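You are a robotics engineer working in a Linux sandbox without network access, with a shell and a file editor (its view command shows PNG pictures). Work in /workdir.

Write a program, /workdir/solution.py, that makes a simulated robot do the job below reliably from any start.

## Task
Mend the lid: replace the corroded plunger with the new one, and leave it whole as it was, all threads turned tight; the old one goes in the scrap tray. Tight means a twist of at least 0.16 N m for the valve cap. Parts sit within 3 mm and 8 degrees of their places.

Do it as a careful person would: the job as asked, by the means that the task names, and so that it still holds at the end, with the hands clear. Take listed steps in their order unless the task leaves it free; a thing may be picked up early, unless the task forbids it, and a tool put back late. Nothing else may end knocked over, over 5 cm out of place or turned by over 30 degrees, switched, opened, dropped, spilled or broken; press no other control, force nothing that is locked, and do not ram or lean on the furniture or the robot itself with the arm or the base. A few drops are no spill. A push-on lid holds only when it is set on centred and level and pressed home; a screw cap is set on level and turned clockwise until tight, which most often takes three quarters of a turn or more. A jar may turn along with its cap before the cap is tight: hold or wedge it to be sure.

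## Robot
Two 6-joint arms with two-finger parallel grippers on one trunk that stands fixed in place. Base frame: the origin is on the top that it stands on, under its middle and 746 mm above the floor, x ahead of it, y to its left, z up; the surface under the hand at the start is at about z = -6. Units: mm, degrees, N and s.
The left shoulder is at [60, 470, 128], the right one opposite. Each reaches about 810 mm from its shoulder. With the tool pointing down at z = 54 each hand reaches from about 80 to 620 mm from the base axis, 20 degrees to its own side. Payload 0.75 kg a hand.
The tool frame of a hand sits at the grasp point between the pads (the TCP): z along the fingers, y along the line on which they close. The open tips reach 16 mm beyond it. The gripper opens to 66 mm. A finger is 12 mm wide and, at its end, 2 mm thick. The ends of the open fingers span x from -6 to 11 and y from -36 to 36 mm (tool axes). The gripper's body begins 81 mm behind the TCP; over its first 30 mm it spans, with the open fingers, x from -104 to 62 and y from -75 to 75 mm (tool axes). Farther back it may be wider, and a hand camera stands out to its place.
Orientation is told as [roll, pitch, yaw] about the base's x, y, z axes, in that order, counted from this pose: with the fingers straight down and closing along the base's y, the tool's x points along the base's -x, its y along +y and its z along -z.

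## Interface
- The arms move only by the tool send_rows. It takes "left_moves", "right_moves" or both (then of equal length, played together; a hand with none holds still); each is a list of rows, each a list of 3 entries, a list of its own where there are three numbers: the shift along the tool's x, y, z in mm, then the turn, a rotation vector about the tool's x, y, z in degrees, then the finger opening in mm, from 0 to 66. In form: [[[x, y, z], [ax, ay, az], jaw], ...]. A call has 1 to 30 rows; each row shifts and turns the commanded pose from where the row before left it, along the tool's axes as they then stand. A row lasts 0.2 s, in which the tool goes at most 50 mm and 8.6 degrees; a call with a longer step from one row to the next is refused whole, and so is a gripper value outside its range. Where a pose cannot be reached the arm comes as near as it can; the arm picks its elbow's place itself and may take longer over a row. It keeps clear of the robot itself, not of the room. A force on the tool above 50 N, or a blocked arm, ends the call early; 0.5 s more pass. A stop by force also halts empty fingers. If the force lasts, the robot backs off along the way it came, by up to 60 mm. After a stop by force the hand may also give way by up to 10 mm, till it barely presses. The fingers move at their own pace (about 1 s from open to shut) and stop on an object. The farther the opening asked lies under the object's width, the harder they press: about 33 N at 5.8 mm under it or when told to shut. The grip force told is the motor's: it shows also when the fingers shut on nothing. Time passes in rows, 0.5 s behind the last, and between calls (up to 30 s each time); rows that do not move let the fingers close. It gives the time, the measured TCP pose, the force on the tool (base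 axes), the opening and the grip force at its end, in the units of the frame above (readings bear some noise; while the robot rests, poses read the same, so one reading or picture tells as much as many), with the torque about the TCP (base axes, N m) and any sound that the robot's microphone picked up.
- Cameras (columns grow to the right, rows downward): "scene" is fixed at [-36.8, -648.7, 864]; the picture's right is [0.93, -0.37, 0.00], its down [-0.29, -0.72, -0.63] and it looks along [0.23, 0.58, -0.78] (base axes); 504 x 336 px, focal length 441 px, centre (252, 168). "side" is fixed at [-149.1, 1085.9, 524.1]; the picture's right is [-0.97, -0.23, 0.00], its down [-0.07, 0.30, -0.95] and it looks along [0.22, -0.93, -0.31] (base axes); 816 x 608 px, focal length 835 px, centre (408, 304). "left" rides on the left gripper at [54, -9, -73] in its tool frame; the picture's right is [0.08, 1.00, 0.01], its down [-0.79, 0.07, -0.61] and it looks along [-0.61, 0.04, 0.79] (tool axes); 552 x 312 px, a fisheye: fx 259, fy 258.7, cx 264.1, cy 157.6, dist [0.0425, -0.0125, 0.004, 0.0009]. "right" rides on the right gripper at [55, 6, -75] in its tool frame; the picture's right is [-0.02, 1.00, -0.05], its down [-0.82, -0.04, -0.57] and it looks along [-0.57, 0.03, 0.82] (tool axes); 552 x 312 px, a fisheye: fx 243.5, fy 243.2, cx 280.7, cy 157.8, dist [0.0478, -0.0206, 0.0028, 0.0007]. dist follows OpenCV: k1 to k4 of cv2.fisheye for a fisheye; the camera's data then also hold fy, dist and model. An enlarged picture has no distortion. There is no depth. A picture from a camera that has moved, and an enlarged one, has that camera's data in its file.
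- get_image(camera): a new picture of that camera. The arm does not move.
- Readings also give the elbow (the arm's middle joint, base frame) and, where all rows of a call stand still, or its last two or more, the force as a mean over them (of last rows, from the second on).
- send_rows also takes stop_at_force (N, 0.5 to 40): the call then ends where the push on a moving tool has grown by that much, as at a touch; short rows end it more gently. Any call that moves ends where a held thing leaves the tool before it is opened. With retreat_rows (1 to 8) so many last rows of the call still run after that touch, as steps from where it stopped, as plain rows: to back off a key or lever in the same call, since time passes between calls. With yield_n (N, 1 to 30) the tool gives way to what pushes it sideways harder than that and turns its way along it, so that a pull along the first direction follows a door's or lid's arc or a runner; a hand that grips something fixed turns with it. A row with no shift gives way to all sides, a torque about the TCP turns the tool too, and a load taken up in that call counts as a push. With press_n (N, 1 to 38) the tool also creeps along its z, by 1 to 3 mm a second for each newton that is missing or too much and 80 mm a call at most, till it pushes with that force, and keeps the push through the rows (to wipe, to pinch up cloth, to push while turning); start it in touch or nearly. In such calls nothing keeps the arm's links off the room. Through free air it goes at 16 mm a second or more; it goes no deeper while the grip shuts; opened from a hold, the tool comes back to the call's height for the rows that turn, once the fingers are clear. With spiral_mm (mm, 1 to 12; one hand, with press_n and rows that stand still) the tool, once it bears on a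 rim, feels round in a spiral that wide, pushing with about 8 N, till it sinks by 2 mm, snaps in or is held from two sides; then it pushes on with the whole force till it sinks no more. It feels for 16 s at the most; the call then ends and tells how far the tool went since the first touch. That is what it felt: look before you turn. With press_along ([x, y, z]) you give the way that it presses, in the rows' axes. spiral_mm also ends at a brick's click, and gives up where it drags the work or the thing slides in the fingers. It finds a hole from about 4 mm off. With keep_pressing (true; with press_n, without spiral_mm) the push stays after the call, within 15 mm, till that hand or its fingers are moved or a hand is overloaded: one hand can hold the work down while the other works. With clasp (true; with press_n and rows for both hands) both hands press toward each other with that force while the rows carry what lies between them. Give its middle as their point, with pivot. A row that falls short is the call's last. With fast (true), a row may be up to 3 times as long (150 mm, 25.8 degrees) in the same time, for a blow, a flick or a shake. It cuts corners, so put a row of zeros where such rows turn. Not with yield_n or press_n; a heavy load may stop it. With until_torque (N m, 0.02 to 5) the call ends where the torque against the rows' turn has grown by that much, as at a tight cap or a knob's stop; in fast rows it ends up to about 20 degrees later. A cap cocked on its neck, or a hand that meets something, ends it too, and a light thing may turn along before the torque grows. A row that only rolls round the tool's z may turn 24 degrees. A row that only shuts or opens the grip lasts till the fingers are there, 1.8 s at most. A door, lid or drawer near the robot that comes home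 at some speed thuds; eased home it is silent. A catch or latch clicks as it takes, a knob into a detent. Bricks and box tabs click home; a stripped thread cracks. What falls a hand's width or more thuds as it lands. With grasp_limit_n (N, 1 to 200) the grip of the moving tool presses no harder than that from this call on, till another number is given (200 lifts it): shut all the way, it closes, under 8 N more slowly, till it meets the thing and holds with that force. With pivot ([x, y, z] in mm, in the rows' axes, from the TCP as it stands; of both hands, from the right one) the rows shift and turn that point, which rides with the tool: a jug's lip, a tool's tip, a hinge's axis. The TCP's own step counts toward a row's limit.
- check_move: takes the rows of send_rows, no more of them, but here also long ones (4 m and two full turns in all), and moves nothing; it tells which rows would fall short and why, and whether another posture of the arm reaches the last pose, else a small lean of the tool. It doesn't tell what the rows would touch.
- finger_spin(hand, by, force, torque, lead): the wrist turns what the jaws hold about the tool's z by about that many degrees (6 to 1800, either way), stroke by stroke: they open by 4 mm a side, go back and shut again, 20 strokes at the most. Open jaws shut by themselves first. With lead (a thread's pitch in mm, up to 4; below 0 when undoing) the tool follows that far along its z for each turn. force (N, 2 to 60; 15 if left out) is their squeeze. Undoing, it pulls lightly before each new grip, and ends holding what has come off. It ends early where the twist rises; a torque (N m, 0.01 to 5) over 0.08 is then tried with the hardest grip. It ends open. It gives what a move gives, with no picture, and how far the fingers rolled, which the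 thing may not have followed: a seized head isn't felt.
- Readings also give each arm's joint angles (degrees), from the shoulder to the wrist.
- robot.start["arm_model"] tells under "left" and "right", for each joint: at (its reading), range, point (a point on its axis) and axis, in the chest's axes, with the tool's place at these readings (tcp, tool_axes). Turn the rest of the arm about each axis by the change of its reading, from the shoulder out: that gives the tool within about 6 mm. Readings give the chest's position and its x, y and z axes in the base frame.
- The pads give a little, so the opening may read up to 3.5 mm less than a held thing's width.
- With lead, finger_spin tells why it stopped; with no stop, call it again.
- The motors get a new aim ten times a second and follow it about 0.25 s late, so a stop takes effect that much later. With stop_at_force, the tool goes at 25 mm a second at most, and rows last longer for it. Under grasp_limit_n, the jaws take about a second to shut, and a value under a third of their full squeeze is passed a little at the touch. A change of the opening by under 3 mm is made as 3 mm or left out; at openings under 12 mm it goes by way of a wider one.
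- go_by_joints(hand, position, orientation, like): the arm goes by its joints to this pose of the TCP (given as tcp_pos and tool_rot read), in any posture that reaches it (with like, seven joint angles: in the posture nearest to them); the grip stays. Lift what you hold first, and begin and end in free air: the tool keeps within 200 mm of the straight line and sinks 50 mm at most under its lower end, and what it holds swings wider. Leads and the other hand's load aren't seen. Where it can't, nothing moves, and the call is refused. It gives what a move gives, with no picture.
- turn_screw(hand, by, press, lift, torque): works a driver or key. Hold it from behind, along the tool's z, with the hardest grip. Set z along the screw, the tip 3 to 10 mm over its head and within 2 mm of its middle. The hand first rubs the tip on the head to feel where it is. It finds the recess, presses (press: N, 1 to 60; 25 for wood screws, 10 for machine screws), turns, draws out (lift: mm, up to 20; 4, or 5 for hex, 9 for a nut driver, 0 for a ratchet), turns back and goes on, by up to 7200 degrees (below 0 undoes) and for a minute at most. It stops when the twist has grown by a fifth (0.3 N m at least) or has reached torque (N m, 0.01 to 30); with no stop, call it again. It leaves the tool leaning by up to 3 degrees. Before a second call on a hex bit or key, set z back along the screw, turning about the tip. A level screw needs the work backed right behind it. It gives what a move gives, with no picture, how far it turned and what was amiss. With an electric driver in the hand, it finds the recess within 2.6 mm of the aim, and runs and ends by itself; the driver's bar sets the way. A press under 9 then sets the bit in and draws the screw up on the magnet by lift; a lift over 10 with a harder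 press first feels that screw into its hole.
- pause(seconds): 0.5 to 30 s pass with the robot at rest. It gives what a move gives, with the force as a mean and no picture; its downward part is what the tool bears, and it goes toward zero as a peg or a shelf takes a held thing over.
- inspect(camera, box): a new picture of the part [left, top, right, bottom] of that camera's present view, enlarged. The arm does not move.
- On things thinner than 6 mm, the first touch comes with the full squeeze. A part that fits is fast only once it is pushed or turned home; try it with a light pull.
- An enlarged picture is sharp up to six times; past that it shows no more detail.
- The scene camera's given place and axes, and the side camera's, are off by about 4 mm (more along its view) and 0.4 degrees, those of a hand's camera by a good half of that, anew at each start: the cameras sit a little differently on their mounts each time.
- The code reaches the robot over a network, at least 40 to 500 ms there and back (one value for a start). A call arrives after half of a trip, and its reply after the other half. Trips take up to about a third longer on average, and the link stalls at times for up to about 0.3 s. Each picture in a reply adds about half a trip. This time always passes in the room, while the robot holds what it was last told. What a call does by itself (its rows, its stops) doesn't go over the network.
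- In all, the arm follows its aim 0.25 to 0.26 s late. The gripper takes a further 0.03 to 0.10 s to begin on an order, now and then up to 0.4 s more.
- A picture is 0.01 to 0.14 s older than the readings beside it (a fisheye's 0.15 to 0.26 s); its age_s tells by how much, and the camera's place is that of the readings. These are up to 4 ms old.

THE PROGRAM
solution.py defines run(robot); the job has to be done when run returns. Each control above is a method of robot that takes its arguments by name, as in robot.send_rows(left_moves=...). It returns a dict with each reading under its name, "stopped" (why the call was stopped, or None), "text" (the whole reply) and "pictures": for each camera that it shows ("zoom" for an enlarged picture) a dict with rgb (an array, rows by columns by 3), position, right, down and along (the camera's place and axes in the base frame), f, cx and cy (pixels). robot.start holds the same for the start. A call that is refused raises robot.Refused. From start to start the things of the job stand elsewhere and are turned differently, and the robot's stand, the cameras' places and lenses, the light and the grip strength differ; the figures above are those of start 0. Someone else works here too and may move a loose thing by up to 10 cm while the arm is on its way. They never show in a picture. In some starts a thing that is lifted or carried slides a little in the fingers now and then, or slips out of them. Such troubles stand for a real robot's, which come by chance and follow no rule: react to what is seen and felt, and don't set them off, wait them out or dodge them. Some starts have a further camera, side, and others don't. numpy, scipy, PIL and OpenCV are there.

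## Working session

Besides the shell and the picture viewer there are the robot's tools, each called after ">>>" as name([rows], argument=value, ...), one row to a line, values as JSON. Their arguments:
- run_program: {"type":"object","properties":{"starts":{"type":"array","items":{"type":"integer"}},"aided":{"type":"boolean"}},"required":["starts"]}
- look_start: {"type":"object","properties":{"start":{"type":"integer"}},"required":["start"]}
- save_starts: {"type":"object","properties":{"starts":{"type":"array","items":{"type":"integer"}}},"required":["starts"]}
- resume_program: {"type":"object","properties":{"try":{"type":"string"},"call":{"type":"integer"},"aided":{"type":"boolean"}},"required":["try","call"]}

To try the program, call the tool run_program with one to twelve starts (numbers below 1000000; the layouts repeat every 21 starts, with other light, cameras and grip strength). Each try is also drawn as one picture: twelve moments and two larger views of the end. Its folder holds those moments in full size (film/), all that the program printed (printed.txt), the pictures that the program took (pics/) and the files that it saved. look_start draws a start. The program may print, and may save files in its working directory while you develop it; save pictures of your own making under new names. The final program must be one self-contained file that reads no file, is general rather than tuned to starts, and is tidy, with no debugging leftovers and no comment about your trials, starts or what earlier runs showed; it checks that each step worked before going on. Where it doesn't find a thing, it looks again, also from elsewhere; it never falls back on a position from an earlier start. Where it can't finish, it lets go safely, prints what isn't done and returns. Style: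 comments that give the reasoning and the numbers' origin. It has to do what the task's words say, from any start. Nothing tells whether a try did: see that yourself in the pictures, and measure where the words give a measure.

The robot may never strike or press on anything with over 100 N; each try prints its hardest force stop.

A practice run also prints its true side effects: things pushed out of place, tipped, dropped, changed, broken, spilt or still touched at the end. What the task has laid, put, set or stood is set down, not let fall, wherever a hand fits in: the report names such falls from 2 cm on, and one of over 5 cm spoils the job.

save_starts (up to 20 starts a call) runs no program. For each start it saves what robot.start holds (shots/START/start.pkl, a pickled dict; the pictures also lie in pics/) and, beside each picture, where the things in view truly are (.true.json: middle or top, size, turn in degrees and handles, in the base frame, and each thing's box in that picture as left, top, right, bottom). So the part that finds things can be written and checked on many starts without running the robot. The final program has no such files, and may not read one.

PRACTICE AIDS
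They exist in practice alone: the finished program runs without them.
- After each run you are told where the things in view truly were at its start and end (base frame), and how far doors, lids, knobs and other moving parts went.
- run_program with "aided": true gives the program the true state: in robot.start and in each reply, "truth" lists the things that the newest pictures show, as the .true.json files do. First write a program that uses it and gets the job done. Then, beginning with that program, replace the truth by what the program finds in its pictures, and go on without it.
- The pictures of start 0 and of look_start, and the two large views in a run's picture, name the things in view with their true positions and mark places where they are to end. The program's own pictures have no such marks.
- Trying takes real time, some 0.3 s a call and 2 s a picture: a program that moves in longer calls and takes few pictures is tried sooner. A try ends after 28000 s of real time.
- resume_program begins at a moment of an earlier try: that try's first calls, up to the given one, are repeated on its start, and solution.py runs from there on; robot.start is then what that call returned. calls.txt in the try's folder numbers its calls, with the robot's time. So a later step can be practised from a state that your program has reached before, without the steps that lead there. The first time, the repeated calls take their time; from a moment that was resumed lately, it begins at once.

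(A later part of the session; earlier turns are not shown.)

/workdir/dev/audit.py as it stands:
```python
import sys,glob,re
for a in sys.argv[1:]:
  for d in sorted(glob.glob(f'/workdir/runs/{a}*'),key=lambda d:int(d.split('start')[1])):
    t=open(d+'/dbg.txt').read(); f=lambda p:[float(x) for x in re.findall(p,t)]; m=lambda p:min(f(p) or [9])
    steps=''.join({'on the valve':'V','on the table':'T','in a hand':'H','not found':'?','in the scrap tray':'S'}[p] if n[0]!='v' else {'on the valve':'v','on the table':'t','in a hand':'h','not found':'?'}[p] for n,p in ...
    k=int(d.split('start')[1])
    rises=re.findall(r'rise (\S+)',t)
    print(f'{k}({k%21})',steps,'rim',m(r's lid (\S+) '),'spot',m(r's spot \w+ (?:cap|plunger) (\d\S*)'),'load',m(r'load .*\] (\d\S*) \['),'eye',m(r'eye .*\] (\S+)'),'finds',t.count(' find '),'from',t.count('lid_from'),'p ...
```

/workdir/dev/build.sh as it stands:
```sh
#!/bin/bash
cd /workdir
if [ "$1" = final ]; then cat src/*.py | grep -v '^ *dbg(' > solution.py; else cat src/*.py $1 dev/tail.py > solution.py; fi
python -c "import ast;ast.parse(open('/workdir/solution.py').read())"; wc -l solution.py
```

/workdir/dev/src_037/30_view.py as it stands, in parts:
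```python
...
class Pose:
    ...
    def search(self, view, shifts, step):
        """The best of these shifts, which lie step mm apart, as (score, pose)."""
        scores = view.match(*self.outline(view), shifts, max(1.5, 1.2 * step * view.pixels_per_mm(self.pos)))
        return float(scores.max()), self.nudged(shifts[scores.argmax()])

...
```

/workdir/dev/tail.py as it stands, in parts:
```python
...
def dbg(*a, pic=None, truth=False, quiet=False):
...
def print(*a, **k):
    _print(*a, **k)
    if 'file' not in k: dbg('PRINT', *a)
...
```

>>> run_program(starts=[86,41,99,100,101,102,103,104,105,106,107,108], aided=true)

```text
start 86: the program ran to its end; ended at 776 s after 577 calls; force stops 0; side effects: none; picture: runs/040_start86/film.png
truly, at the start (base frame, mm): aluminium cooker lid middle [190.0, 63.0, 14.0], turned -97.0 degrees; vent weight middle [195.0, 99.0, 30.0], turned -97.0 degrees; new plunger middle [223.0, 215.0, 7.0], turned -101.0 degrees; valve cap middle [186.0, 26.0, 37.0], turned 116.0 degrees; scrap top [67.0, -163.0, -3.0], turned -103.0 degrees; lid leaflet middle [438.0, 39.0, 135.0], turned -110.0 degrees; scrap tray middle [67.0, -163.0, 4.0], turned -103.0 degrees; lidless cooker pot middle [376.0, -412.0, 77.0], turned -80.0 degrees
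truly, at the end (base frame, mm): aluminium cooker lid middle [191.0, 45.0, 14.0], turned -100.0 degrees; vent weight middle [197.0, 81.0, 30.0], turned -100.0 degrees; new plunger middle [185.0, 9.0, 34.0], turned 37.0 degrees; valve cap middle [184.0, 9.0, 36.0], turned -55.0 degrees; corroded plunger middle [70.0, -168.0, 11.0], turned -105.0 degrees; scrap top [67.0, -163.0, -3.0], turned -103.0 degrees; lidless cooker pot middle [376.0, -412.0, 77.0], turned -80.0 degrees; scrap tray middle [67.0, -163.0, 4.0], turned -103.0 degrees
Done: the new plunger is in, the valve cap is tight, and the corroded plunger is in the scrap tray.

start 41: the program ran to its end; ended at 814 s after 632 calls; force stops 0; side effects: none; picture: runs/040_start41/film.png
truly, at the start (base frame, mm): aluminium cooker lid middle [46.0, 147.0, 15.0], turned -85.0 degrees; vent weight middle [43.0, 185.0, 31.0], turned -85.0 degrees; new plunger middle [165.0, 145.0, 8.0], turned 27.0 degrees; valve cap middle [49.0, 109.0, 38.0], turned 15.0 degrees; scrap top [148.0, -8.0, -3.0], turned -153.0 degrees; lidless cooker pot middle [405.0, -372.0, 67.0], turned -20.0 degrees; lid leaflet middle [414.0, 73.0, 120.0], turned -94.0 degrees
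truly, at the end (base frame, mm): aluminium cooker lid middle [50.0, 141.0, 15.0], turned -96.0 degrees; vent weight middle [54.0, 179.0, 31.0], turned -96.0 degrees; new plunger middle [46.0, 104.0, 35.0], turned 14.0 degrees; valve cap middle [46.0, 104.0, 38.0], turned 3.0 degrees; corroded plunger middle [150.0, -5.0, 12.0], turned -96.0 degrees; scrap top [148.0, -8.0, -3.0], turned -153.0 degrees; lidless cooker pot middle [405.0, -372.0, 67.0], turned -20.0 degrees; lid leaflet middle [414.0, 73.0, 120.0], turned -94.0 degrees
Done: the new plunger is in, the valve cap is tight, and the corroded plunger is in the scrap tray.

start 99: the program ran to its end; ended at 802 s after 543 calls; force stops 0; side effects: none; picture: runs/040_start99/film.png
truly, at the start (base frame, mm): aluminium cooker lid middle [214.0, -45.0, 18.0], turned -93.0 degrees; vent weight middle [216.0, -6.0, 34.0], turned -93.0 degrees; new plunger middle [101.0, 172.0, 11.0], turned -45.0 degrees; valve cap middle [212.0, -83.0, 42.0], turned 104.0 degrees; scrap top [106.0, -254.0, 0.0], turned -90.0 degrees; lid leaflet middle [418.0, -84.0, 122.0], turned -105.0 degrees; lidless cooker pot middle [395.0, -526.0, 75.0], turned -59.0 degrees; scrap tray middle [106.0, -254.0, 7.0], turned -90.0 degrees
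truly, at the end (base frame, mm): aluminium cooker lid middle [214.0, -50.0, 18.0], turned -95.0 degrees; vent weight middle [217.0, -11.0, 34.0], turned -95.0 degrees; new plunger middle [210.0, -87.0, 38.0], turned -45.0 degrees; valve cap middle [210.0, -88.0, 41.0], turned 101.0 degrees; corroded plunger middle [109.0, -272.0, 14.0], turned -95.0 degrees; scrap top [106.0, -254.0, 0.0], turned -90.0 degrees; lidless cooker pot middle [395.0, -526.0, 75.0], turned -59.0 degrees; scrap tray middle [106.0, -254.0, 7.0], turned -90.0 degrees; lid leaflet middle [418.0, -84.0, 122.0], turned -105.0 degrees
Done: the new plunger is in, the valve cap is tight, and the corroded plunger is in the scrap tray.

start 100: the program ran to its end; ended at 782 s after 600 calls; force stops 0; side effects: none; picture: runs/040_start100/film.png
truly, at the start (base frame, mm): aluminium cooker lid middle [199.0, 105.0, 13.0], turned -121.0 degrees; vent weight middle [218.0, 136.0, 29.0], turned -121.0 degrees; new plunger middle [266.0, 307.0, 7.0], turned -99.0 degrees; valve cap middle [180.0, 73.0, 37.0], turned -127.0 degrees; scrap top [67.0, -126.0, -4.0], turned -102.0 degrees; lidless cooker pot middle [349.0, -325.0, 66.0], turned -62.0 degrees; lid leaflet middle [433.0, 138.0, 126.0], turned -100.0 degrees
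truly, at the end (base frame, mm): aluminium cooker lid middle [198.0, 96.0, 13.0], turned -126.0 degrees; vent weight middle [220.0, 126.0, 29.0], turned -126.0 degrees; new plunger middle [176.0, 66.0, 33.0], turned 94.0 degrees; valve cap middle [176.0, 66.0, 36.0], turned -129.0 degrees; corroded plunger middle [71.0, -116.0, 10.0], turned -122.0 degrees; scrap top [67.0, -125.0, -4.0], turned -102.0 degrees; lidless cooker pot middle [349.0, -325.0, 66.0], turned -62.0 degrees; lid leaflet middle [433.0, 138.0, 126.0], turned -100.0 degrees; scrap tray middle [67.0, -125.0, 3.0], turned -102.0 degrees
Trying again: the valve cap is not where it was
Done: the new plunger is in, the valve cap is tight, and the corroded plunger is in the scrap tray.

start 101: the program ran to its end; ended at 899 s after 680 calls; force stops 0; side effects: none; picture: runs/040_start101/film.png
truly, at the start (base frame, mm): aluminium cooker lid middle [209.0, 17.0, 10.0], turned -38.0 degrees; vent weight middle [181.0, 39.0, 25.0], turned -38.0 degrees; new plunger middle [30.0, 105.0, 4.0], turned -35.0 degrees; valve cap middle [236.0, -5.0, 31.0], turned -38.0 degrees; scrap top [169.0, -190.0, -5.0], turned -73.0 degrees; lid leaflet middle [435.0, 173.0, 124.0], turned -74.0 degrees; scrap tray middle [169.0, -190.0, 3.0], turned -73.0 degrees; lidless cooker pot middle [525.0, -375.0, 73.0], turned -1.0 degrees
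truly, at the end (base frame, mm): aluminium cooker lid middle [200.0, 17.0, 10.0], turned -43.0 degrees; vent weight middle [174.0, 41.0, 25.0], turned -43.0 degrees; new plunger middle [226.0, -8.0, 29.0], turned 166.0 degrees; valve cap middle [226.0, -7.0, 31.0], turned 77.0 degrees; corroded plunger middle [182.0, -200.0, 8.0], turned -42.0 degrees; scrap top [169.0, -190.0, -5.0], turned -73.0 degrees; scrap tray middle [169.0, -190.0, 3.0], turned -73.0 degrees; lidless cooker pot middle [525.0, -375.0, 73.0], turned -1.0 degrees; lid leaflet middle [435.0, 173.0, 124.0], turned -74.0 degrees
Done: the new plunger is in, the valve cap is tight, and the corroded plunger is in the scrap tray.

start 102: the program ran to its end; ended at 1280 s after 793 calls; force stops 0; side effects: none; picture: runs/040_start102/film.png
truly, at the start (base frame, mm): aluminium cooker lid middle [145.0, 98.0, 12.0], turned -104.0 degrees; vent weight middle [153.0, 132.0, 27.0], turned -104.0 degrees; new plunger middle [18.0, 136.0, 5.0], turned 161.0 degrees; valve cap middle [136.0, 65.0, 33.0], turned 27.0 degrees; scrap top [91.0, -180.0, -4.0], turned -94.0 degrees; lidless cooker pot middle [427.0, -386.0, 73.0], turned -106.0 degrees; lid leaflet middle [366.0, 78.0, 121.0], turned -94.0 degrees
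truly, at the end (base frame, mm): aluminium cooker lid middle [144.0, 92.0, 12.0], turned -108.0 degrees; vent weight middle [155.0, 125.0, 27.0], turned -108.0 degrees; new plunger middle [133.0, 59.0, 31.0], turned -133.0 degrees; valve cap middle [133.0, 59.0, 33.0], turned 133.0 degrees; corroded plunger middle [90.0, -191.0, 9.0], turned -105.0 degrees; scrap top [91.0, -180.0, -4.0], turned -94.0 degrees; lidless cooker pot middle [427.0, -386.0, 73.0], turned -106.0 degrees; scrap tray middle [91.0, -180.0, 3.0], turned -94.0 degrees; lid leaflet middle [366.0, 78.0, 121.0], turned -94.0 degrees
Trying again: stopped in row 1 (right hand): the held thing left the tool
Trying again: the valve cap is not where it was
Done: the new plunger is in, the valve cap is tight, and the corroded plunger is in the scrap tray.

start 103: the program ran to its end; ended at 768 s after 544 calls; force stops 0; side effects: none; picture: runs/040_start103/film.png
truly, at the start (base frame, mm): aluminium cooker lid middle [142.0, 56.0, 20.0], turned -78.0 degrees; vent weight middle [134.0, 93.0, 36.0], turned -78.0 degrees; new plunger middle [169.0, -63.0, 13.0], turned 160.0 degrees; valve cap middle [150.0, 20.0, 44.0], turned -178.0 degrees; scrap top [133.0, -202.0, 3.0], turned -78.0 degrees; lid leaflet middle [374.0, 102.0, 136.0], turned -77.0 degrees; scrap tray middle [133.0, -202.0, 10.0], turned -78.0 degrees; lidless cooker pot middle [518.0, -339.0, 74.0], turned -100.0 degrees
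truly, at the end (base frame, mm): aluminium cooker lid middle [145.0, 45.0, 20.0], turned -82.0 degrees; vent weight middle [140.0, 83.0, 36.0], turned -82.0 degrees; new plunger middle [151.0, 8.0, 41.0], turned 152.0 degrees; valve cap middle [151.0, 8.0, 43.0], turned -140.0 degrees; corroded plunger middle [141.0, -215.0, 17.0], turned -80.0 degrees; scrap top [133.0, -202.0, 3.0], turned -78.0 degrees; scrap tray middle [133.0, -202.0, 10.0], turned -78.0 degrees; lidless cooker pot middle [518.0, -339.0, 74.0], turned -100.0 degrees; lid leaflet middle [374.0, 102.0, 136.0], turned -77.0 degrees
Done: the new plunger is in, the valve cap is tight, and the corroded plunger is in the scrap tray.

start 104: the program ran to its end; ended at 820 s after 579 calls; force stops 0; side effects: none; picture: runs/040_start104/film.png
truly, at the start (base frame, mm): aluminium cooker lid middle [46.0, 147.0, 15.0], turned -85.0 degrees; vent weight middle [43.0, 185.0, 31.0], turned -85.0 degrees; new plunger middle [165.0, 145.0, 8.0], turned 27.0 degrees; valve cap middle [49.0, 109.0, 38.0], turned 15.0 degrees; scrap top [148.0, -8.0, -3.0], turned -153.0 degrees; lidless cooker pot middle [405.0, -372.0, 67.0], turned -20.0 degrees; lid leaflet middle [414.0, 73.0, 120.0], turned -94.0 degrees
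truly, at the end (base frame, mm): aluminium cooker lid middle [48.0, 143.0, 15.0], turned -85.0 degrees; vent weight middle [44.0, 181.0, 31.0], turned -85.0 degrees; new plunger middle [52.0, 106.0, 35.0], turned 13.0 degrees; valve cap middle [51.0, 105.0, 38.0], turned -5.0 degrees; corroded plunger middle [149.0, -6.0, 12.0], turned -84.0 degrees; scrap top [148.0, -8.0, -3.0], turned -153.0 degrees; lidless cooker pot middle [405.0, -372.0, 67.0], turned -20.0 degrees; lid leaflet middle [414.0, 73.0, 120.0], turned -94.0 degrees
Done: the new plunger is in, the valve cap is tight, and the corroded plunger is in the scrap tray.

start 105: the program ran to its end; ended at 790 s after 614 calls; force stops 0; side effects: none; picture: runs/040_start105/film.png
truly, at the start (base frame, mm): aluminium cooker lid middle [164.0, -56.0, 12.0], turned -86.0 degrees; vent weight middle [162.0, -23.0, 27.0], turned -86.0 degrees; new plunger middle [41.0, 125.0, 6.0], turned -52.0 degrees; valve cap middle [167.0, -90.0, 33.0], turned -86.0 degrees; scrap top [50.0, -191.0, -2.0], turned -105.0 degrees; lid leaflet middle [440.0, 33.0, 118.0], turned -95.0 degrees; lidless cooker pot middle [359.0, -479.0, 77.0], turned -134.0 degrees; scrap tray middle [50.0, -191.0, 5.0], turned -105.0 degrees
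truly, at the end (base frame, mm): aluminium cooker lid middle [163.0, -60.0, 12.0], turned -85.0 degrees; vent weight middle [160.0, -27.0, 27.0], turned -85.0 degrees; new plunger middle [167.0, -94.0, 31.0], turned 106.0 degrees; valve cap middle [166.0, -94.0, 33.0], turned -100.0 degrees; corroded plunger middle [51.0, -194.0, 10.0], turned -79.0 degrees; scrap top [50.0, -191.0, -2.0], turned -105.0 degrees; lidless cooker pot middle [359.0, -479.0, 77.0], turned -134.0 degrees; scrap tray middle [50.0, -191.0, 5.0], turned -105.0 degrees
Trying again: the valve cap is not where it was
Done: the new plunger is in, the valve cap is tight, and the corroded plunger is in the scrap tray.

start 106: the program ran to its end; ended at 789 s after 585 calls; force stops 0; side effects: none; picture: runs/040_start106/film.png
truly, at the start (base frame, mm): aluminium cooker lid middle [200.0, 57.0, 10.0], turned -121.0 degrees; vent weight middle [217.0, 86.0, 24.0], turned -121.0 degrees; new plunger middle [126.0, -93.0, 4.0], turned -31.0 degrees; valve cap middle [182.0, 28.0, 30.0], turned -121.0 degrees; scrap top [58.0, -186.0, -5.0], turned -109.0 degrees; lid leaflet middle [415.0, 24.0, 129.0], turned -99.0 degrees; lidless cooker pot middle [346.0, -471.0, 71.0], turned -99.0 degrees; scrap tray middle [58.0, -186.0, 3.0], turned -109.0 degrees
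truly, at the end (base frame, mm): aluminium cooker lid middle [194.0, 56.0, 10.0], turned -129.0 degrees; vent weight middle [215.0, 82.0, 24.0], turned -129.0 degrees; new plunger middle [172.0, 30.0, 28.0], turned -43.0 degrees; valve cap middle [172.0, 30.0, 30.0], turned 103.0 degrees; corroded plunger middle [62.0, -179.0, 8.0], turned -111.0 degrees; scrap top [58.0, -185.0, -5.0], turned -109.0 degrees; lidless cooker pot middle [346.0, -471.0, 71.0], turned -99.0 degrees; scrap tray middle [58.0, -185.0, 3.0], turned -109.0 degrees
Done: the new plunger is in, the valve cap is tight, and the corroded plunger is in the scrap tray.

start 107: the program ran to its end; ended at 755 s after 550 calls; force stops 0; side effects: none; picture: runs/040_start107/film.png
truly, at the start (base frame, mm): aluminium cooker lid middle [190.0, 63.0, 14.0], turned -97.0 degrees; vent weight middle [195.0, 99.0, 30.0], turned -97.0 degrees; new plunger middle [223.0, 216.0, 7.0], turned -101.0 degrees; valve cap middle [186.0, 26.0, 37.0], turned 116.0 degrees; scrap top [67.0, -163.0, -3.0], turned -102.0 degrees; lid leaflet middle [438.0, 39.0, 135.0], turned -110.0 degrees; scrap tray middle [67.0, -163.0, 4.0], turned -102.0 degrees; lidless cooker pot middle [376.0, -411.0, 77.0], turned -80.0 degrees
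truly, at the end (base frame, mm): aluminium cooker lid middle [186.0, 51.0, 14.0], turned -101.0 degrees; vent weight middle [193.0, 87.0, 30.0], turned -101.0 degrees; new plunger middle [179.0, 14.0, 34.0], turned -26.0 degrees; valve cap middle [179.0, 14.0, 36.0], turned -127.0 degrees; corroded plunger middle [70.0, -160.0, 11.0], turned -97.0 degrees; scrap top [67.0, -163.0, -3.0], turned -102.0 degrees; lidless cooker pot middle [376.0, -411.0, 77.0], turned -80.0 degrees; scrap tray middle [67.0, -163.0, 4.0], turned -102.0 degrees
Done: the new plunger is in, the valve cap is tight, and the corroded plunger is in the scrap tray.

start 108: the program ran to its end; ended at 768 s after 554 calls; force stops 0; side effects: none; picture: runs/040_start108/film.png
truly, at the start (base frame, mm): aluminium cooker lid middle [145.0, -26.0, 12.0], turned -73.0 degrees; vent weight middle [135.0, 6.0, 26.0], turned -73.0 degrees; new plunger middle [91.0, 174.0, 6.0], turned -53.0 degrees; valve cap middle [155.0, -58.0, 32.0], turned -73.0 degrees; scrap top [167.0, -206.0, -2.0], turned -85.0 degrees; lid leaflet middle [426.0, 29.0, 129.0], turned -76.0 degrees; scrap tray middle [167.0, -206.0, 5.0], turned -85.0 degrees; lidless cooker pot middle [475.0, -449.0, 75.0], turned -24.0 degrees
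truly, at the end (base frame, mm): aluminium cooker lid middle [146.0, -25.0, 12.0], turned -79.0 degrees; vent weight middle [140.0, 8.0, 26.0], turned -79.0 degrees; new plunger middle [152.0, -58.0, 30.0], turned -37.0 degrees; valve cap middle [153.0, -58.0, 32.0], turned -50.0 degrees; corroded plunger middle [172.0, -200.0, 10.0], turned -73.0 degrees; scrap top [168.0, -204.0, -2.0], turned -85.0 degrees; lidless cooker pot middle [475.0, -449.0, 75.0], turned -24.0 degrees; scrap tray middle [168.0, -204.0, 5.0], turned -85.0 degrees
Done: the new plunger is in, the valve cap is tight, and the corroded plunger is in the scrap tray.
```

```bash
cd /workdir && cp -r src dev/src_040 && python - <<'EOF'
import glob,re,ast,numpy as np
for d in sorted(glob.glob('runs/03[89]_start*')+glob.glob('runs/040_start*')):
    L=[l for l in open(d+'/dbg.txt') if ' felt ' in l]
    if not L: print(d[5:],'-'); continue
    m=re.search(r'felt (\S+) (\[.*?\])',L[-1]); f=ast.literal_eval(m.group(2))
    print(d[5:],'idle',m.group(1),'first',f[:3],'last',f[-5:])
EOF
python dev/audit.py 040 | cut -c1-200 | head -30
```

```text
038_start20 idle 0.09 first [-0.01, 0.0, -0.02] last [0.11, 0.11, 0.2, 0.34, 0.54]
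038_start41 idle 0.08 first [0.01, 0.09, 0.14] last [0.09, 0.14, 0.19, 0.41, 0.47]
038_start51 idle 0.11 first [0.03, 0.01, -0.01] last [-0.01, 0.05, 0.11, 0.21, 0.52]
038_start76 idle 0.1 first [0.04, 0.07, 0.16] last [0.18, 0.21, 0.15, 0.19, 0.51]
038_start77 idle 0.13 first [-0.02, -0.02, 0.0] last [0.09, 0.17, 0.12, 0.38, 0.37]
038_start78 idle 0.08 first [0.18, 0.16, 0.21] last [0.16, 0.21, 0.26, 0.29, 0.36]
038_start79 idle 0.12 first [0.06, 0.17, 0.18] last [0.22, 0.24, 0.22, 0.38, 0.42]
038_start83 idle 0.08 first [0.51] last [0.51]
038_start85 idle 0.11 first [0.04, 0.06, 0.19] last [0.25, 0.23, 0.27, 0.27, 0.21]
038_start86 idle 0.13 first [0.06, 0.06, 0.12] last [0.21, 0.17, 0.22, 0.35, 0.43]
038_start87 idle 0.11 first [0.04, 0.07, 0.0] last [0.05, 0.21, 0.21, 0.32, 0.38]
038_start88 idle 0.1 first [0.01, 0.04, 0.01] last [0.16, 0.2, 0.35, 0.24, 0.29]
039_start41 idle 0.1 first [-0.04, 0.01, 0.02] last [0.04, 0.06, 0.08, 0.4, 0.47]
039_start78 idle 0.08 first [0.09, 0.22, 0.25] last [0.15, 0.13, 0.06, 0.03, 0.49]
039_start83 idle 0.1 first [-0.03, 0.06, 0.02] last [0.12, 0.15, 0.19, 0.35, 0.46]
039_start86 -
039_start90 idle 0.08 first [0.06, 0.09, 0.05] last [0.13, 0.13, 0.24, 0.33, 0.48]
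039_start91 idle 0.12 first [0.03, 0.07, 0.12] last [0.1, 0.15, 0.16, 0.27, 0.44]
039_start92 idle 0.09 first [0.07, 0.05, 0.02] last [0.02, 0.04, 0.04, 0.12, 0.58]
039_start94 idle 0.11 first [0.09, 0.17, 0.54] last [0.09, 0.17, 0.54]
039_start95 idle 0.11 first [0.01, 0.11, 0.15] last [0.01, 0.11, 0.15, 0.37, 0.51]
039_start96 idle 0.09 first [-0.02, -0.01, 0.0] last [0.01, 0.11, 0.25, 0.3, 0.31]
039_start97 idle 0.11 first [-0.01, -0.02, 0.06] last [-0.03, 0.01, 0.07, 0.11, 0.67]
039_start98 idle 0.12 first [0.03, 0.02, 0.01] last [0.24, 0.27, 0.23, 0.29, 0.34]
040_start100 idle 0.13 first [0.47] last [0.47]
040_start101 idle 0.09 first [-0.06, 0.05, 0.01] last [0.12, 0.12, 0.05, 0.11, 0.5]
040_start102 idle 0.1 first [0.06, 0.06, 0.14] last [0.17, 0.18, 0.25, 0.4, 0.53]
040_start103 idle 0.1 first [-0.01, 0.0, -0.02] last [0.01, 0.04, 0.04, 0.07, 0.48]
040_start104 idle 0.09 first [0.26, 0.46] last [0.26, 0.46]
040_start105 idle 0.11 first [0.0, -0.01, 0.02] last [0.15, 0.15, 0.16, 0.1, 0.48]
040_start106 idle 0.12 first [-0.04, 0.02, 0.09] last [-0.04, 0.02, 0.09, 0.11, 0.54]
040_start107 idle 0.13 first [0.05, 0.1, 0.17] last [0.19, 0.19, 0.2, 0.17, 0.71]
040_start108 idle 0.12 first [-0.04, 0.0, -0.01] last [0.12, 0.1, 0.12, 0.17, 0.62]
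040_start41 idle 0.09 first [0.16, 0.17, 0.14] last [0.17, 0.14, 0.14, 0.11, 0.44]
040_start86 idle 0.11 first [0.05, 0.09, 0.19] last [0.09, 0.19, 0.15, 0.15, 0.44]
040_start99 idle 0.08 first [0.31, 0.28, 0.3] last [0.31, 0.28, 0.3]
41(20) vhtVHSTHVthvvvv rim 0.69 spot 0.56 load 0.76 eye 0.81 finds 1 from 5 plan 1.5 down [-0.5, 9.6, 4.6] end rise ['-0.7']  
86(2) vhtVHSTHVthvvv rim 0.74 spot 0.78 load 0.7 eye 0.92 finds 1 from 5 plan 3.4 down [-0.6, 5.1] end rise ['1.4']  
99(15) vhtVHSTHTHVthvvv rim 0.6 spot 0.69 load 0.7 eye 0.88 finds 1 from 5 plan 13.1 down [-0.5, 4.3] end rise ['0.7']  
100(16) vhtVHSTHVt?thvvv rim 0.65 spot 0.0 load 0.74 eye 0.95 finds 2 from 5 plan 4.6 down [-0.4, 20.2, 4.1] end rise ['0.7']  
101(17) vhtVHSTHTHVthvvv rim 0.68 spot 0.36 load 0.73 eye 0.87 finds 1 from 5 plan 34.5 down [-0.4, 24.6, 4.4] end rise ['0.0']  
102(18) v?tVHSTHVththt?ththvvv rim 0.77 spot 0.0 load 0.54 eye 0.91 finds 3 from 5 plan 21.5 down [-0.8, 4.5] end rise ['0.0']  !!
103(19) vhtVHSTHVthvvv rim 0.66 spot 0.79 load 0.7 eye 0.92 finds 1 from 5 plan 4.8 down [0.0, 3.5] end rise ['0.7']  
104(20) vhtVHSTHVthvvvv rim 0.78 spot 0.6 load 0.69 eye 0.81 finds 1 from 5 plan 13.2 down [-1.2, 3.7] end rise ['-0.7']  
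105(0) vhtVHSTHTHVt?thvvv rim 0.7 spot 0.0 load 0.67 eye 0.78 finds 2 from 5 plan 55.3 down [2.5, 3.3] end rise ['1.4']  
106(1) vhtVHSTHVthvvv rim 0.76 spot 0.73 load 0.83 eye 0.88 finds 1 from 5 plan 2.8 down [-0.2, 2.9] end rise ['0.0']  
107(2) vhtVHSTHVthvvv rim 0.77 spot 0.79 load 0.78 eye 0.9 finds 1 from 5 plan 4.4 down [-0.3, 4.7] end rise ['1.4']  
108(3) vhtVHSTHVthvvvv rim 0.73 spot 0.8 load 0.73 eye 0.87 finds 1 from 5 plan 4.6 down [-0.9, 3.2] end rise ['0.0']  
```

```bash
cd /workdir && dev/build.sh final && grep -n -i -E "dbg|truth|pickle|open\(|trial|earlier run|start [0-9]|layout|debug" solution.py; awk 'length>120' solution.py | wc -l; python -m pyflakes solution.py 2>&1 | head; python -c "import solution; print('imports ok')"; rm -rf __pycache__
```

```text
1729 solution.py
0
python3.13: No module named pyflakes
imports ok
```

```bash
cd /workdir && dev/build.sh final && grep -c -E "dbg|truth" solution.py; md5sum solution.py; ls runs | sed -E 's/.*_start//' | sort -n | uniq | tail -3
```

```text
1729 solution.py
0
a089f89aa745c9049b719de7b19f62fa  solution.py
106
107
108
```

>>> run_program(starts=[2100,2122,2144,2166,2188,2210,2232,2254,2276,2298,2320,2342])

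```text
start 2100: the program ran to its end; ended at 969 s after 683 calls; force stops 0; side effects: none; picture: runs/041_start2100/film.png
truly, at the start (base frame, mm): aluminium cooker lid middle [164.0, -56.0, 12.0], turned -86.0 degrees; vent weight middle [162.0, -23.0, 27.0], turned -86.0 degrees; new plunger middle [41.0, 125.0, 6.0], turned -52.0 degrees; valve cap middle [167.0, -90.0, 33.0], turned -86.0 degrees; scrap top [50.0, -191.0, -2.0], turned -105.0 degrees; lidless cooker pot middle [359.0, -479.0, 77.0], turned -134.0 degrees; lid leaflet middle [440.0, 33.0, 118.0], turned -95.0 degrees; scrap tray middle [50.0, -191.0, 5.0], turned -105.0 degrees
truly, at the end (base frame, mm): aluminium cooker lid middle [162.0, -66.0, 12.0], turned -80.0 degrees; vent weight middle [157.0, -33.0, 27.0], turned -80.0 degrees; new plunger middle [168.0, -100.0, 31.0], turned 175.0 degrees; valve cap middle [168.0, -100.0, 33.0], turned 151.0 degrees; corroded plunger middle [55.0, -197.0, 10.0], turned -82.0 degrees; scrap top [50.0, -191.0, -2.0], turned -105.0 degrees; lidless cooker pot middle [359.0, -479.0, 77.0], turned -134.0 degrees; scrap tray middle [50.0, -191.0, 5.0], turned -105.0 degrees
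Trying again: the new plunger is not where it was
Done: the new plunger is in, the valve cap is tight, and the corroded plunger is in the scrap tray.

start 2122: the program ran to its end; ended at 721 s after 570 calls; force stops 0; side effects: none; picture: runs/041_start2122/film.png
truly, at the start (base frame, mm): aluminium cooker lid middle [200.0, 57.0, 10.0], turned -121.0 degrees; vent weight middle [217.0, 86.0, 24.0], turned -121.0 degrees; new plunger middle [126.0, -93.0, 4.0], turned -31.0 degrees; valve cap middle [182.0, 28.0, 30.0], turned -121.0 degrees; scrap top [58.0, -186.0, -5.0], turned -109.0 degrees; lid leaflet middle [415.0, 24.0, 129.0], turned -99.0 degrees; scrap tray middle [58.0, -186.0, 3.0], turned -109.0 degrees; lidless cooker pot middle [346.0, -471.0, 71.0], turned -99.0 degrees
truly, at the end (base frame, mm): aluminium cooker lid middle [199.0, 36.0, 10.0], turned -121.0 degrees; vent weight middle [217.0, 64.0, 24.0], turned -121.0 degrees; new plunger middle [182.0, 7.0, 28.0], turned -37.0 degrees; valve cap middle [182.0, 8.0, 30.0], turned 104.0 degrees; corroded plunger middle [65.0, -174.0, 8.0], turned -122.0 degrees; scrap top [58.0, -184.0, -5.0], turned -109.0 degrees; lidless cooker pot middle [346.0, -471.0, 71.0], turned -99.0 degrees; scrap tray middle [58.0, -184.0, 3.0], turned -109.0 degrees
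Done: the new plunger is in, the valve cap is tight, and the corroded plunger is in the scrap tray.

start 2144: the program ran to its end; ended at 821 s after 528 calls; force stops 0; side effects: none; picture: runs/041_start2144/film.png
truly, at the start (base frame, mm): aluminium cooker lid middle [190.0, 63.0, 14.0], turned -97.0 degrees; vent weight middle [195.0, 99.0, 30.0], turned -97.0 degrees; new plunger middle [223.0, 215.0, 7.0], turned -101.0 degrees; valve cap middle [186.0, 26.0, 37.0], turned 116.0 degrees; scrap top [67.0, -163.0, -3.0], turned -103.0 degrees; lid leaflet middle [438.0, 39.0, 135.0], turned -110.0 degrees; scrap tray middle [67.0, -163.0, 4.0], turned -103.0 degrees; lidless cooker pot middle [376.0, -412.0, 77.0], turned -80.0 degrees
truly, at the end (base frame, mm): aluminium cooker lid middle [185.0, 49.0, 14.0], turned -107.0 degrees; vent weight middle [196.0, 84.0, 30.0], turned -107.0 degrees; new plunger middle [174.0, 14.0, 34.0], turned 56.0 degrees; valve cap middle [174.0, 13.0, 36.0], turned -116.0 degrees; corroded plunger middle [71.0, -154.0, 11.0], turned -111.0 degrees; scrap top [67.0, -161.0, -3.0], turned -103.0 degrees; lidless cooker pot middle [376.0, -412.0, 77.0], turned -80.0 degrees; scrap tray middle [67.0, -161.0, 4.0], turned -103.0 degrees
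Trying again: stopped in row 5 (right hand): the held thing left the tool
Done: the new plunger is in, the valve cap is tight, and the corroded plunger is in the scrap tray.

start 2166: the program ran to its end; ended at 900 s after 648 calls; force stops 0; side effects: none; picture: runs/041_start2166/film.png
truly, at the start (base frame, mm): aluminium cooker lid middle [145.0, -26.0, 12.0], turned -73.0 degrees; vent weight middle [135.0, 6.0, 26.0], turned -73.0 degrees; new plunger middle [91.0, 174.0, 6.0], turned -53.0 degrees; valve cap middle [155.0, -58.0, 32.0], turned -73.0 degrees; scrap top [167.0, -206.0, -2.0], turned -85.0 degrees; lid leaflet middle [426.0, 29.0, 129.0], turned -76.0 degrees; scrap tray middle [167.0, -206.0, 5.0], turned -85.0 degrees; lidless cooker pot middle [475.0, -450.0, 75.0], turned -24.0 degrees
truly, at the end (base frame, mm): aluminium cooker lid middle [152.0, -26.0, 12.0], turned -78.0 degrees; vent weight middle [145.0, 8.0, 26.0], turned -78.0 degrees; new plunger middle [159.0, -58.0, 30.0], turned -36.0 degrees; valve cap middle [159.0, -58.0, 32.0], turned -102.0 degrees; corroded plunger middle [171.0, -202.0, 10.0], turned -73.0 degrees; scrap top [167.0, -206.0, -2.0], turned -85.0 degrees; lidless cooker pot middle [475.0, -450.0, 75.0], turned -24.0 degrees; scrap tray middle [167.0, -206.0, 5.0], turned -85.0 degrees
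Trying again: the valve cap is not where it was
Done: the new plunger is in, the valve cap is tight, and the corroded plunger is in the scrap tray.

start 2188: the program ran to its end; ended at 960 s after 762 calls; force stops 0; side effects: none; picture: runs/041_start2188/film.png
truly, at the start (base frame, mm): aluminium cooker lid middle [165.0, -47.0, 16.0], turned -127.0 degrees; vent weight middle [186.0, -20.0, 31.0], turned -127.0 degrees; new plunger middle [145.0, 274.0, 10.0], turned 168.0 degrees; valve cap middle [144.0, -75.0, 37.0], turned -65.0 degrees; scrap top [97.0, -249.0, 1.0], turned -96.0 degrees; lid leaflet middle [440.0, -62.0, 124.0], turned -108.0 degrees; scrap tray middle [97.0, -249.0, 8.0], turned -96.0 degrees; lidless cooker pot middle [405.0, -527.0, 73.0], turned -74.0 degrees
truly, at the end (base frame, mm): aluminium cooker lid middle [163.0, -51.0, 16.0], turned -126.0 degrees; vent weight middle [183.0, -23.0, 31.0], turned -126.0 degrees; new plunger middle [143.0, -79.0, 35.0], turned 169.0 degrees; valve cap middle [142.0, -78.0, 37.0], turned -121.0 degrees; corroded plunger middle [102.0, -245.0, 14.0], turned -125.0 degrees; scrap top [97.0, -249.0, 1.0], turned -96.0 degrees; lidless cooker pot middle [405.0, -527.0, 73.0], turned -74.0 degrees; scrap tray middle [97.0, -249.0, 8.0], turned -96.0 degrees; lid leaflet middle [440.0, -62.0, 124.0], turned -108.0 degrees
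Trying again: the new plunger is not where it was
Done: the new plunger is in, the valve cap is tight, and the corroded plunger is in the scrap tray.

start 2210: the program ran to its end; ended at 965 s after 634 calls; force stops 0; side effects: none; picture: runs/041_start2210/film.png
truly, at the start (base frame, mm): aluminium cooker lid middle [185.0, -20.0, 20.0], turned -52.0 degrees; vent weight middle [162.0, 11.0, 37.0], turned -52.0 degrees; new plunger middle [37.0, 203.0, 13.0], turned 3.0 degrees; valve cap middle [209.0, -51.0, 45.0], turned -123.0 degrees; scrap top [137.0, -199.0, 3.0], turned -92.0 degrees; lid leaflet middle [447.0, -33.0, 126.0], turned -100.0 degrees; lidless cooker pot middle [454.0, -377.0, 72.0], turned -69.0 degrees; scrap tray middle [137.0, -199.0, 10.0], turned -92.0 degrees
truly, at the end (base frame, mm): aluminium cooker lid middle [185.0, -31.0, 20.0], turned -54.0 degrees; vent weight middle [162.0, 0.0, 37.0], turned -54.0 degrees; new plunger middle [208.0, -63.0, 41.0], turned -64.0 degrees; valve cap middle [208.0, -63.0, 43.0], turned 4.0 degrees; corroded plunger middle [146.0, -213.0, 17.0], turned -63.0 degrees; scrap top [137.0, -199.0, 3.0], turned -92.0 degrees; lidless cooker pot middle [454.0, -377.0, 72.0], turned -69.0 degrees; scrap tray middle [137.0, -199.0, 10.0], turned -92.0 degrees
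Done: the new plunger is in, the valve cap is tight, and the corroded plunger is in the scrap tray.

start 2232: the program ran to its end; ended at 920 s after 561 calls; force stops 0; side effects: none; picture: runs/041_start2232/film.png
truly, at the start (base frame, mm): aluminium cooker lid middle [172.0, 63.0, 20.0], turned -80.0 degrees; vent weight middle [166.0, 100.0, 36.0], turned -80.0 degrees; new plunger middle [34.0, 163.0, 13.0], turned 103.0 degrees; valve cap middle [179.0, 27.0, 43.0], turned -172.0 degrees; scrap top [156.0, -190.0, 4.0], turned -90.0 degrees; lid leaflet middle [420.0, 64.0, 133.0], turned -88.0 degrees; lidless cooker pot middle [489.0, -282.0, 78.0], turned -27.0 degrees; scrap tray middle [156.0, -190.0, 11.0], turned -90.0 degrees
truly, at the end (base frame, mm): aluminium cooker lid middle [168.0, 56.0, 20.0], turned -87.0 degrees; vent weight middle [167.0, 93.0, 36.0], turned -87.0 degrees; new plunger middle [170.0, 20.0, 40.0], turned 23.0 degrees; valve cap middle [170.0, 19.0, 42.0], turned -131.0 degrees; corroded plunger middle [159.0, -194.0, 17.0], turned -84.0 degrees; scrap top [156.0, -189.0, 4.0], turned -90.0 degrees; lidless cooker pot middle [489.0, -282.0, 78.0], turned -27.0 degrees; scrap tray middle [156.0, -189.0, 11.0], turned -90.0 degrees; lid leaflet middle [420.0, 64.0, 133.0], turned -88.0 degrees
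Done: the new plunger is in, the valve cap is tight, and the corroded plunger is in the scrap tray.

start 2254: the program ran to its end; ended at 802 s after 570 calls; force stops 0; side effects: none; picture: runs/041_start2254/film.png
truly, at the start (base frame, mm): aluminium cooker lid middle [164.0, 31.0, 21.0], turned -114.0 degrees; vent weight middle [179.0, 65.0, 37.0], turned -114.0 degrees; new plunger middle [228.0, 222.0, 14.0], turned -162.0 degrees; valve cap middle [148.0, -4.0, 44.0], turned -114.0 degrees; scrap top [205.0, -185.0, 4.0], turned -83.0 degrees; lid leaflet middle [416.0, 195.0, 132.0], turned -74.0 degrees; scrap tray middle [205.0, -185.0, 10.0], turned -83.0 degrees; lidless cooker pot middle [475.0, -374.0, 74.0], turned -51.0 degrees
truly, at the end (base frame, mm): aluminium cooker lid middle [157.0, 23.0, 21.0], turned -109.0 degrees; vent weight middle [171.0, 58.0, 37.0], turned -113.0 degrees; new plunger middle [145.0, -13.0, 41.0], turned 49.0 degrees; valve cap middle [145.0, -13.0, 44.0], turned 37.0 degrees; corroded plunger middle [207.0, -184.0, 18.0], turned -113.0 degrees; scrap top [205.0, -185.0, 4.0], turned -83.0 degrees; lidless cooker pot middle [475.0, -374.0, 74.0], turned -51.0 degrees; lid leaflet middle [416.0, 195.0, 132.0], turned -74.0 degrees; scrap tray middle [205.0, -185.0, 10.0], turned -83.0 degrees
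Done: the new plunger is in, the valve cap is tight, and the corroded plunger is in the scrap tray.

start 2276: the program ran to its end; ended at 722 s after 512 calls; force stops 0; side effects: none; picture: runs/041_start2276/film.png
truly, at the start (base frame, mm): aluminium cooker lid middle [257.0, -102.0, 15.0], turned -96.0 degrees; vent weight middle [261.0, -66.0, 31.0], turned -96.0 degrees; new plunger middle [8.0, -142.0, 9.0], turned -121.0 degrees; valve cap middle [253.0, -139.0, 39.0], turned 103.0 degrees; scrap top [185.0, -261.0, -1.0], turned -84.0 degrees; lidless cooker pot middle [513.0, -392.0, 68.0], turned -102.0 degrees; scrap tray middle [185.0, -261.0, 6.0], turned -84.0 degrees
truly, at the end (base frame, mm): aluminium cooker lid middle [256.0, -108.0, 15.0], turned -99.0 degrees; vent weight middle [261.0, -71.0, 31.0], turned -99.0 degrees; new plunger middle [250.0, -144.0, 36.0], turned -123.0 degrees; valve cap middle [250.0, -144.0, 38.0], turned -144.0 degrees; corroded plunger middle [189.0, -258.0, 13.0], turned -97.0 degrees; scrap top [185.0, -260.0, -1.0], turned -84.0 degrees; scrap tray middle [185.0, -260.0, 6.0], turned -84.0 degrees; lidless cooker pot middle [513.0, -392.0, 68.0], turned -102.0 degrees
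Done: the new plunger is in, the valve cap is tight, and the corroded plunger is in the scrap tray.

start 2298: the program ran to its end; ended at 984 s after 688 calls; force stops 0; side effects: none; picture: runs/041_start2298/film.png
truly, at the start (base frame, mm): aluminium cooker lid middle [132.0, 182.0, 18.0], turned -69.0 degrees; vent weight middle [118.0, 218.0, 34.0], turned -69.0 degrees; new plunger middle [14.0, 322.0, 11.0], turned 72.0 degrees; valve cap middle [146.0, 146.0, 41.0], turned -69.0 degrees; scrap top [217.0, 10.0, 0.0], turned -81.0 degrees; scrap tray middle [217.0, 10.0, 7.0], turned -81.0 degrees; lid leaflet middle [387.0, 245.0, 137.0], turned -76.0 degrees; lidless cooker pot middle [494.0, -342.0, 76.0], turned -125.0 degrees
truly, at the end (base frame, mm): aluminium cooker lid middle [135.0, 183.0, 18.0], turned -67.0 degrees; vent weight middle [120.0, 218.0, 34.0], turned -59.0 degrees; new plunger middle [150.0, 146.0, 39.0], turned -153.0 degrees; valve cap middle [150.0, 147.0, 41.0], turned 15.0 degrees; corroded plunger middle [231.0, 1.0, 14.0], turned -21.0 degrees; scrap top [230.0, 1.0, 0.0], turned -87.0 degrees; lid leaflet middle [387.0, 245.0, 137.0], turned -76.0 degrees; lidless cooker pot middle [494.0, -342.0, 76.0], turned -125.0 degrees
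Trying again: the valve cap is not where it was
Trying again: stopped in row 2 (right hand): the held thing left the tool
Done: the new plunger is in, the valve cap is tight, and the corroded plunger is in the scrap tray.

start 2320: the program ran to its end; ended at 768 s after 538 calls; force stops 0; side effects: none; picture: runs/041_start2320/film.png
truly, at the start (base frame, mm): aluminium cooker lid middle [199.0, -66.0, 19.0], turned -132.0 degrees; vent weight middle [222.0, -40.0, 33.0], turned -132.0 degrees; new plunger middle [256.0, 59.0, 12.0], turned 128.0 degrees; valve cap middle [176.0, -92.0, 40.0], turned 148.0 degrees; scrap top [133.0, -298.0, 4.0], turned -93.0 degrees; lidless cooker pot middle [520.0, -485.0, 83.0], turned -86.0 degrees; scrap tray middle [133.0, -298.0, 11.0], turned -93.0 degrees; lid leaflet middle [455.0, -88.0, 122.0], turned -96.0 degrees
truly, at the end (base frame, mm): aluminium cooker lid middle [201.0, -74.0, 19.0], turned -131.0 degrees; vent weight middle [224.0, -48.0, 33.0], turned -131.0 degrees; new plunger middle [179.0, -99.0, 37.0], turned 101.0 degrees; valve cap middle [179.0, -100.0, 39.0], turned 15.0 degrees; corroded plunger middle [142.0, -289.0, 17.0], turned -128.0 degrees; scrap top [133.0, -298.0, 4.0], turned -93.0 degrees; scrap tray middle [133.0, -298.0, 11.0], turned -93.0 degrees; lidless cooker pot middle [520.0, -485.0, 83.0], turned -86.0 degrees; lid leaflet middle [455.0, -88.0, 122.0], turned -96.0 degrees
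Done: the new plunger is in, the valve cap is tight, and the corroded plunger is in the scrap tray.

start 2342: the program ran to its end; ended at 865 s after 561 calls; force stops 0; side effects: none; picture: runs/041_start2342/film.png
truly, at the start (base frame, mm): aluminium cooker lid middle [213.0, 19.0, 13.0], turned -136.0 degrees; vent weight middle [239.0, 44.0, 29.0], turned -136.0 degrees; new plunger middle [115.0, 149.0, 6.0], turned 97.0 degrees; valve cap middle [187.0, -6.0, 35.0], turned -8.0 degrees; scrap top [148.0, -198.0, -3.0], turned -96.0 degrees; scrap tray middle [148.0, -198.0, 4.0], turned -96.0 degrees; lid leaflet middle [502.0, 103.0, 127.0], turned -83.0 degrees; lidless cooker pot middle [486.0, -434.0, 70.0], turned -91.0 degrees
truly, at the end (base frame, mm): aluminium cooker lid middle [220.0, 6.0, 13.0], turned -132.0 degrees; vent weight middle [245.0, 33.0, 29.0], turned -133.0 degrees; new plunger middle [196.0, -20.0, 33.0], turned 146.0 degrees; valve cap middle [196.0, -20.0, 35.0], turned 65.0 degrees; corroded plunger middle [150.0, -201.0, 11.0], turned -132.0 degrees; scrap top [148.0, -198.0, -3.0], turned -96.0 degrees; lidless cooker pot middle [486.0, -434.0, 70.0], turned -91.0 degrees; scrap tray middle [148.0, -198.0, 4.0], turned -96.0 degrees; lid leaflet middle [502.0, 103.0, 127.0], turned -83.0 degrees
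Trying again: the valve cap is not where it was
Done: the new plunger is in, the valve cap is tight, and the corroded plunger is in the scrap tray.
```

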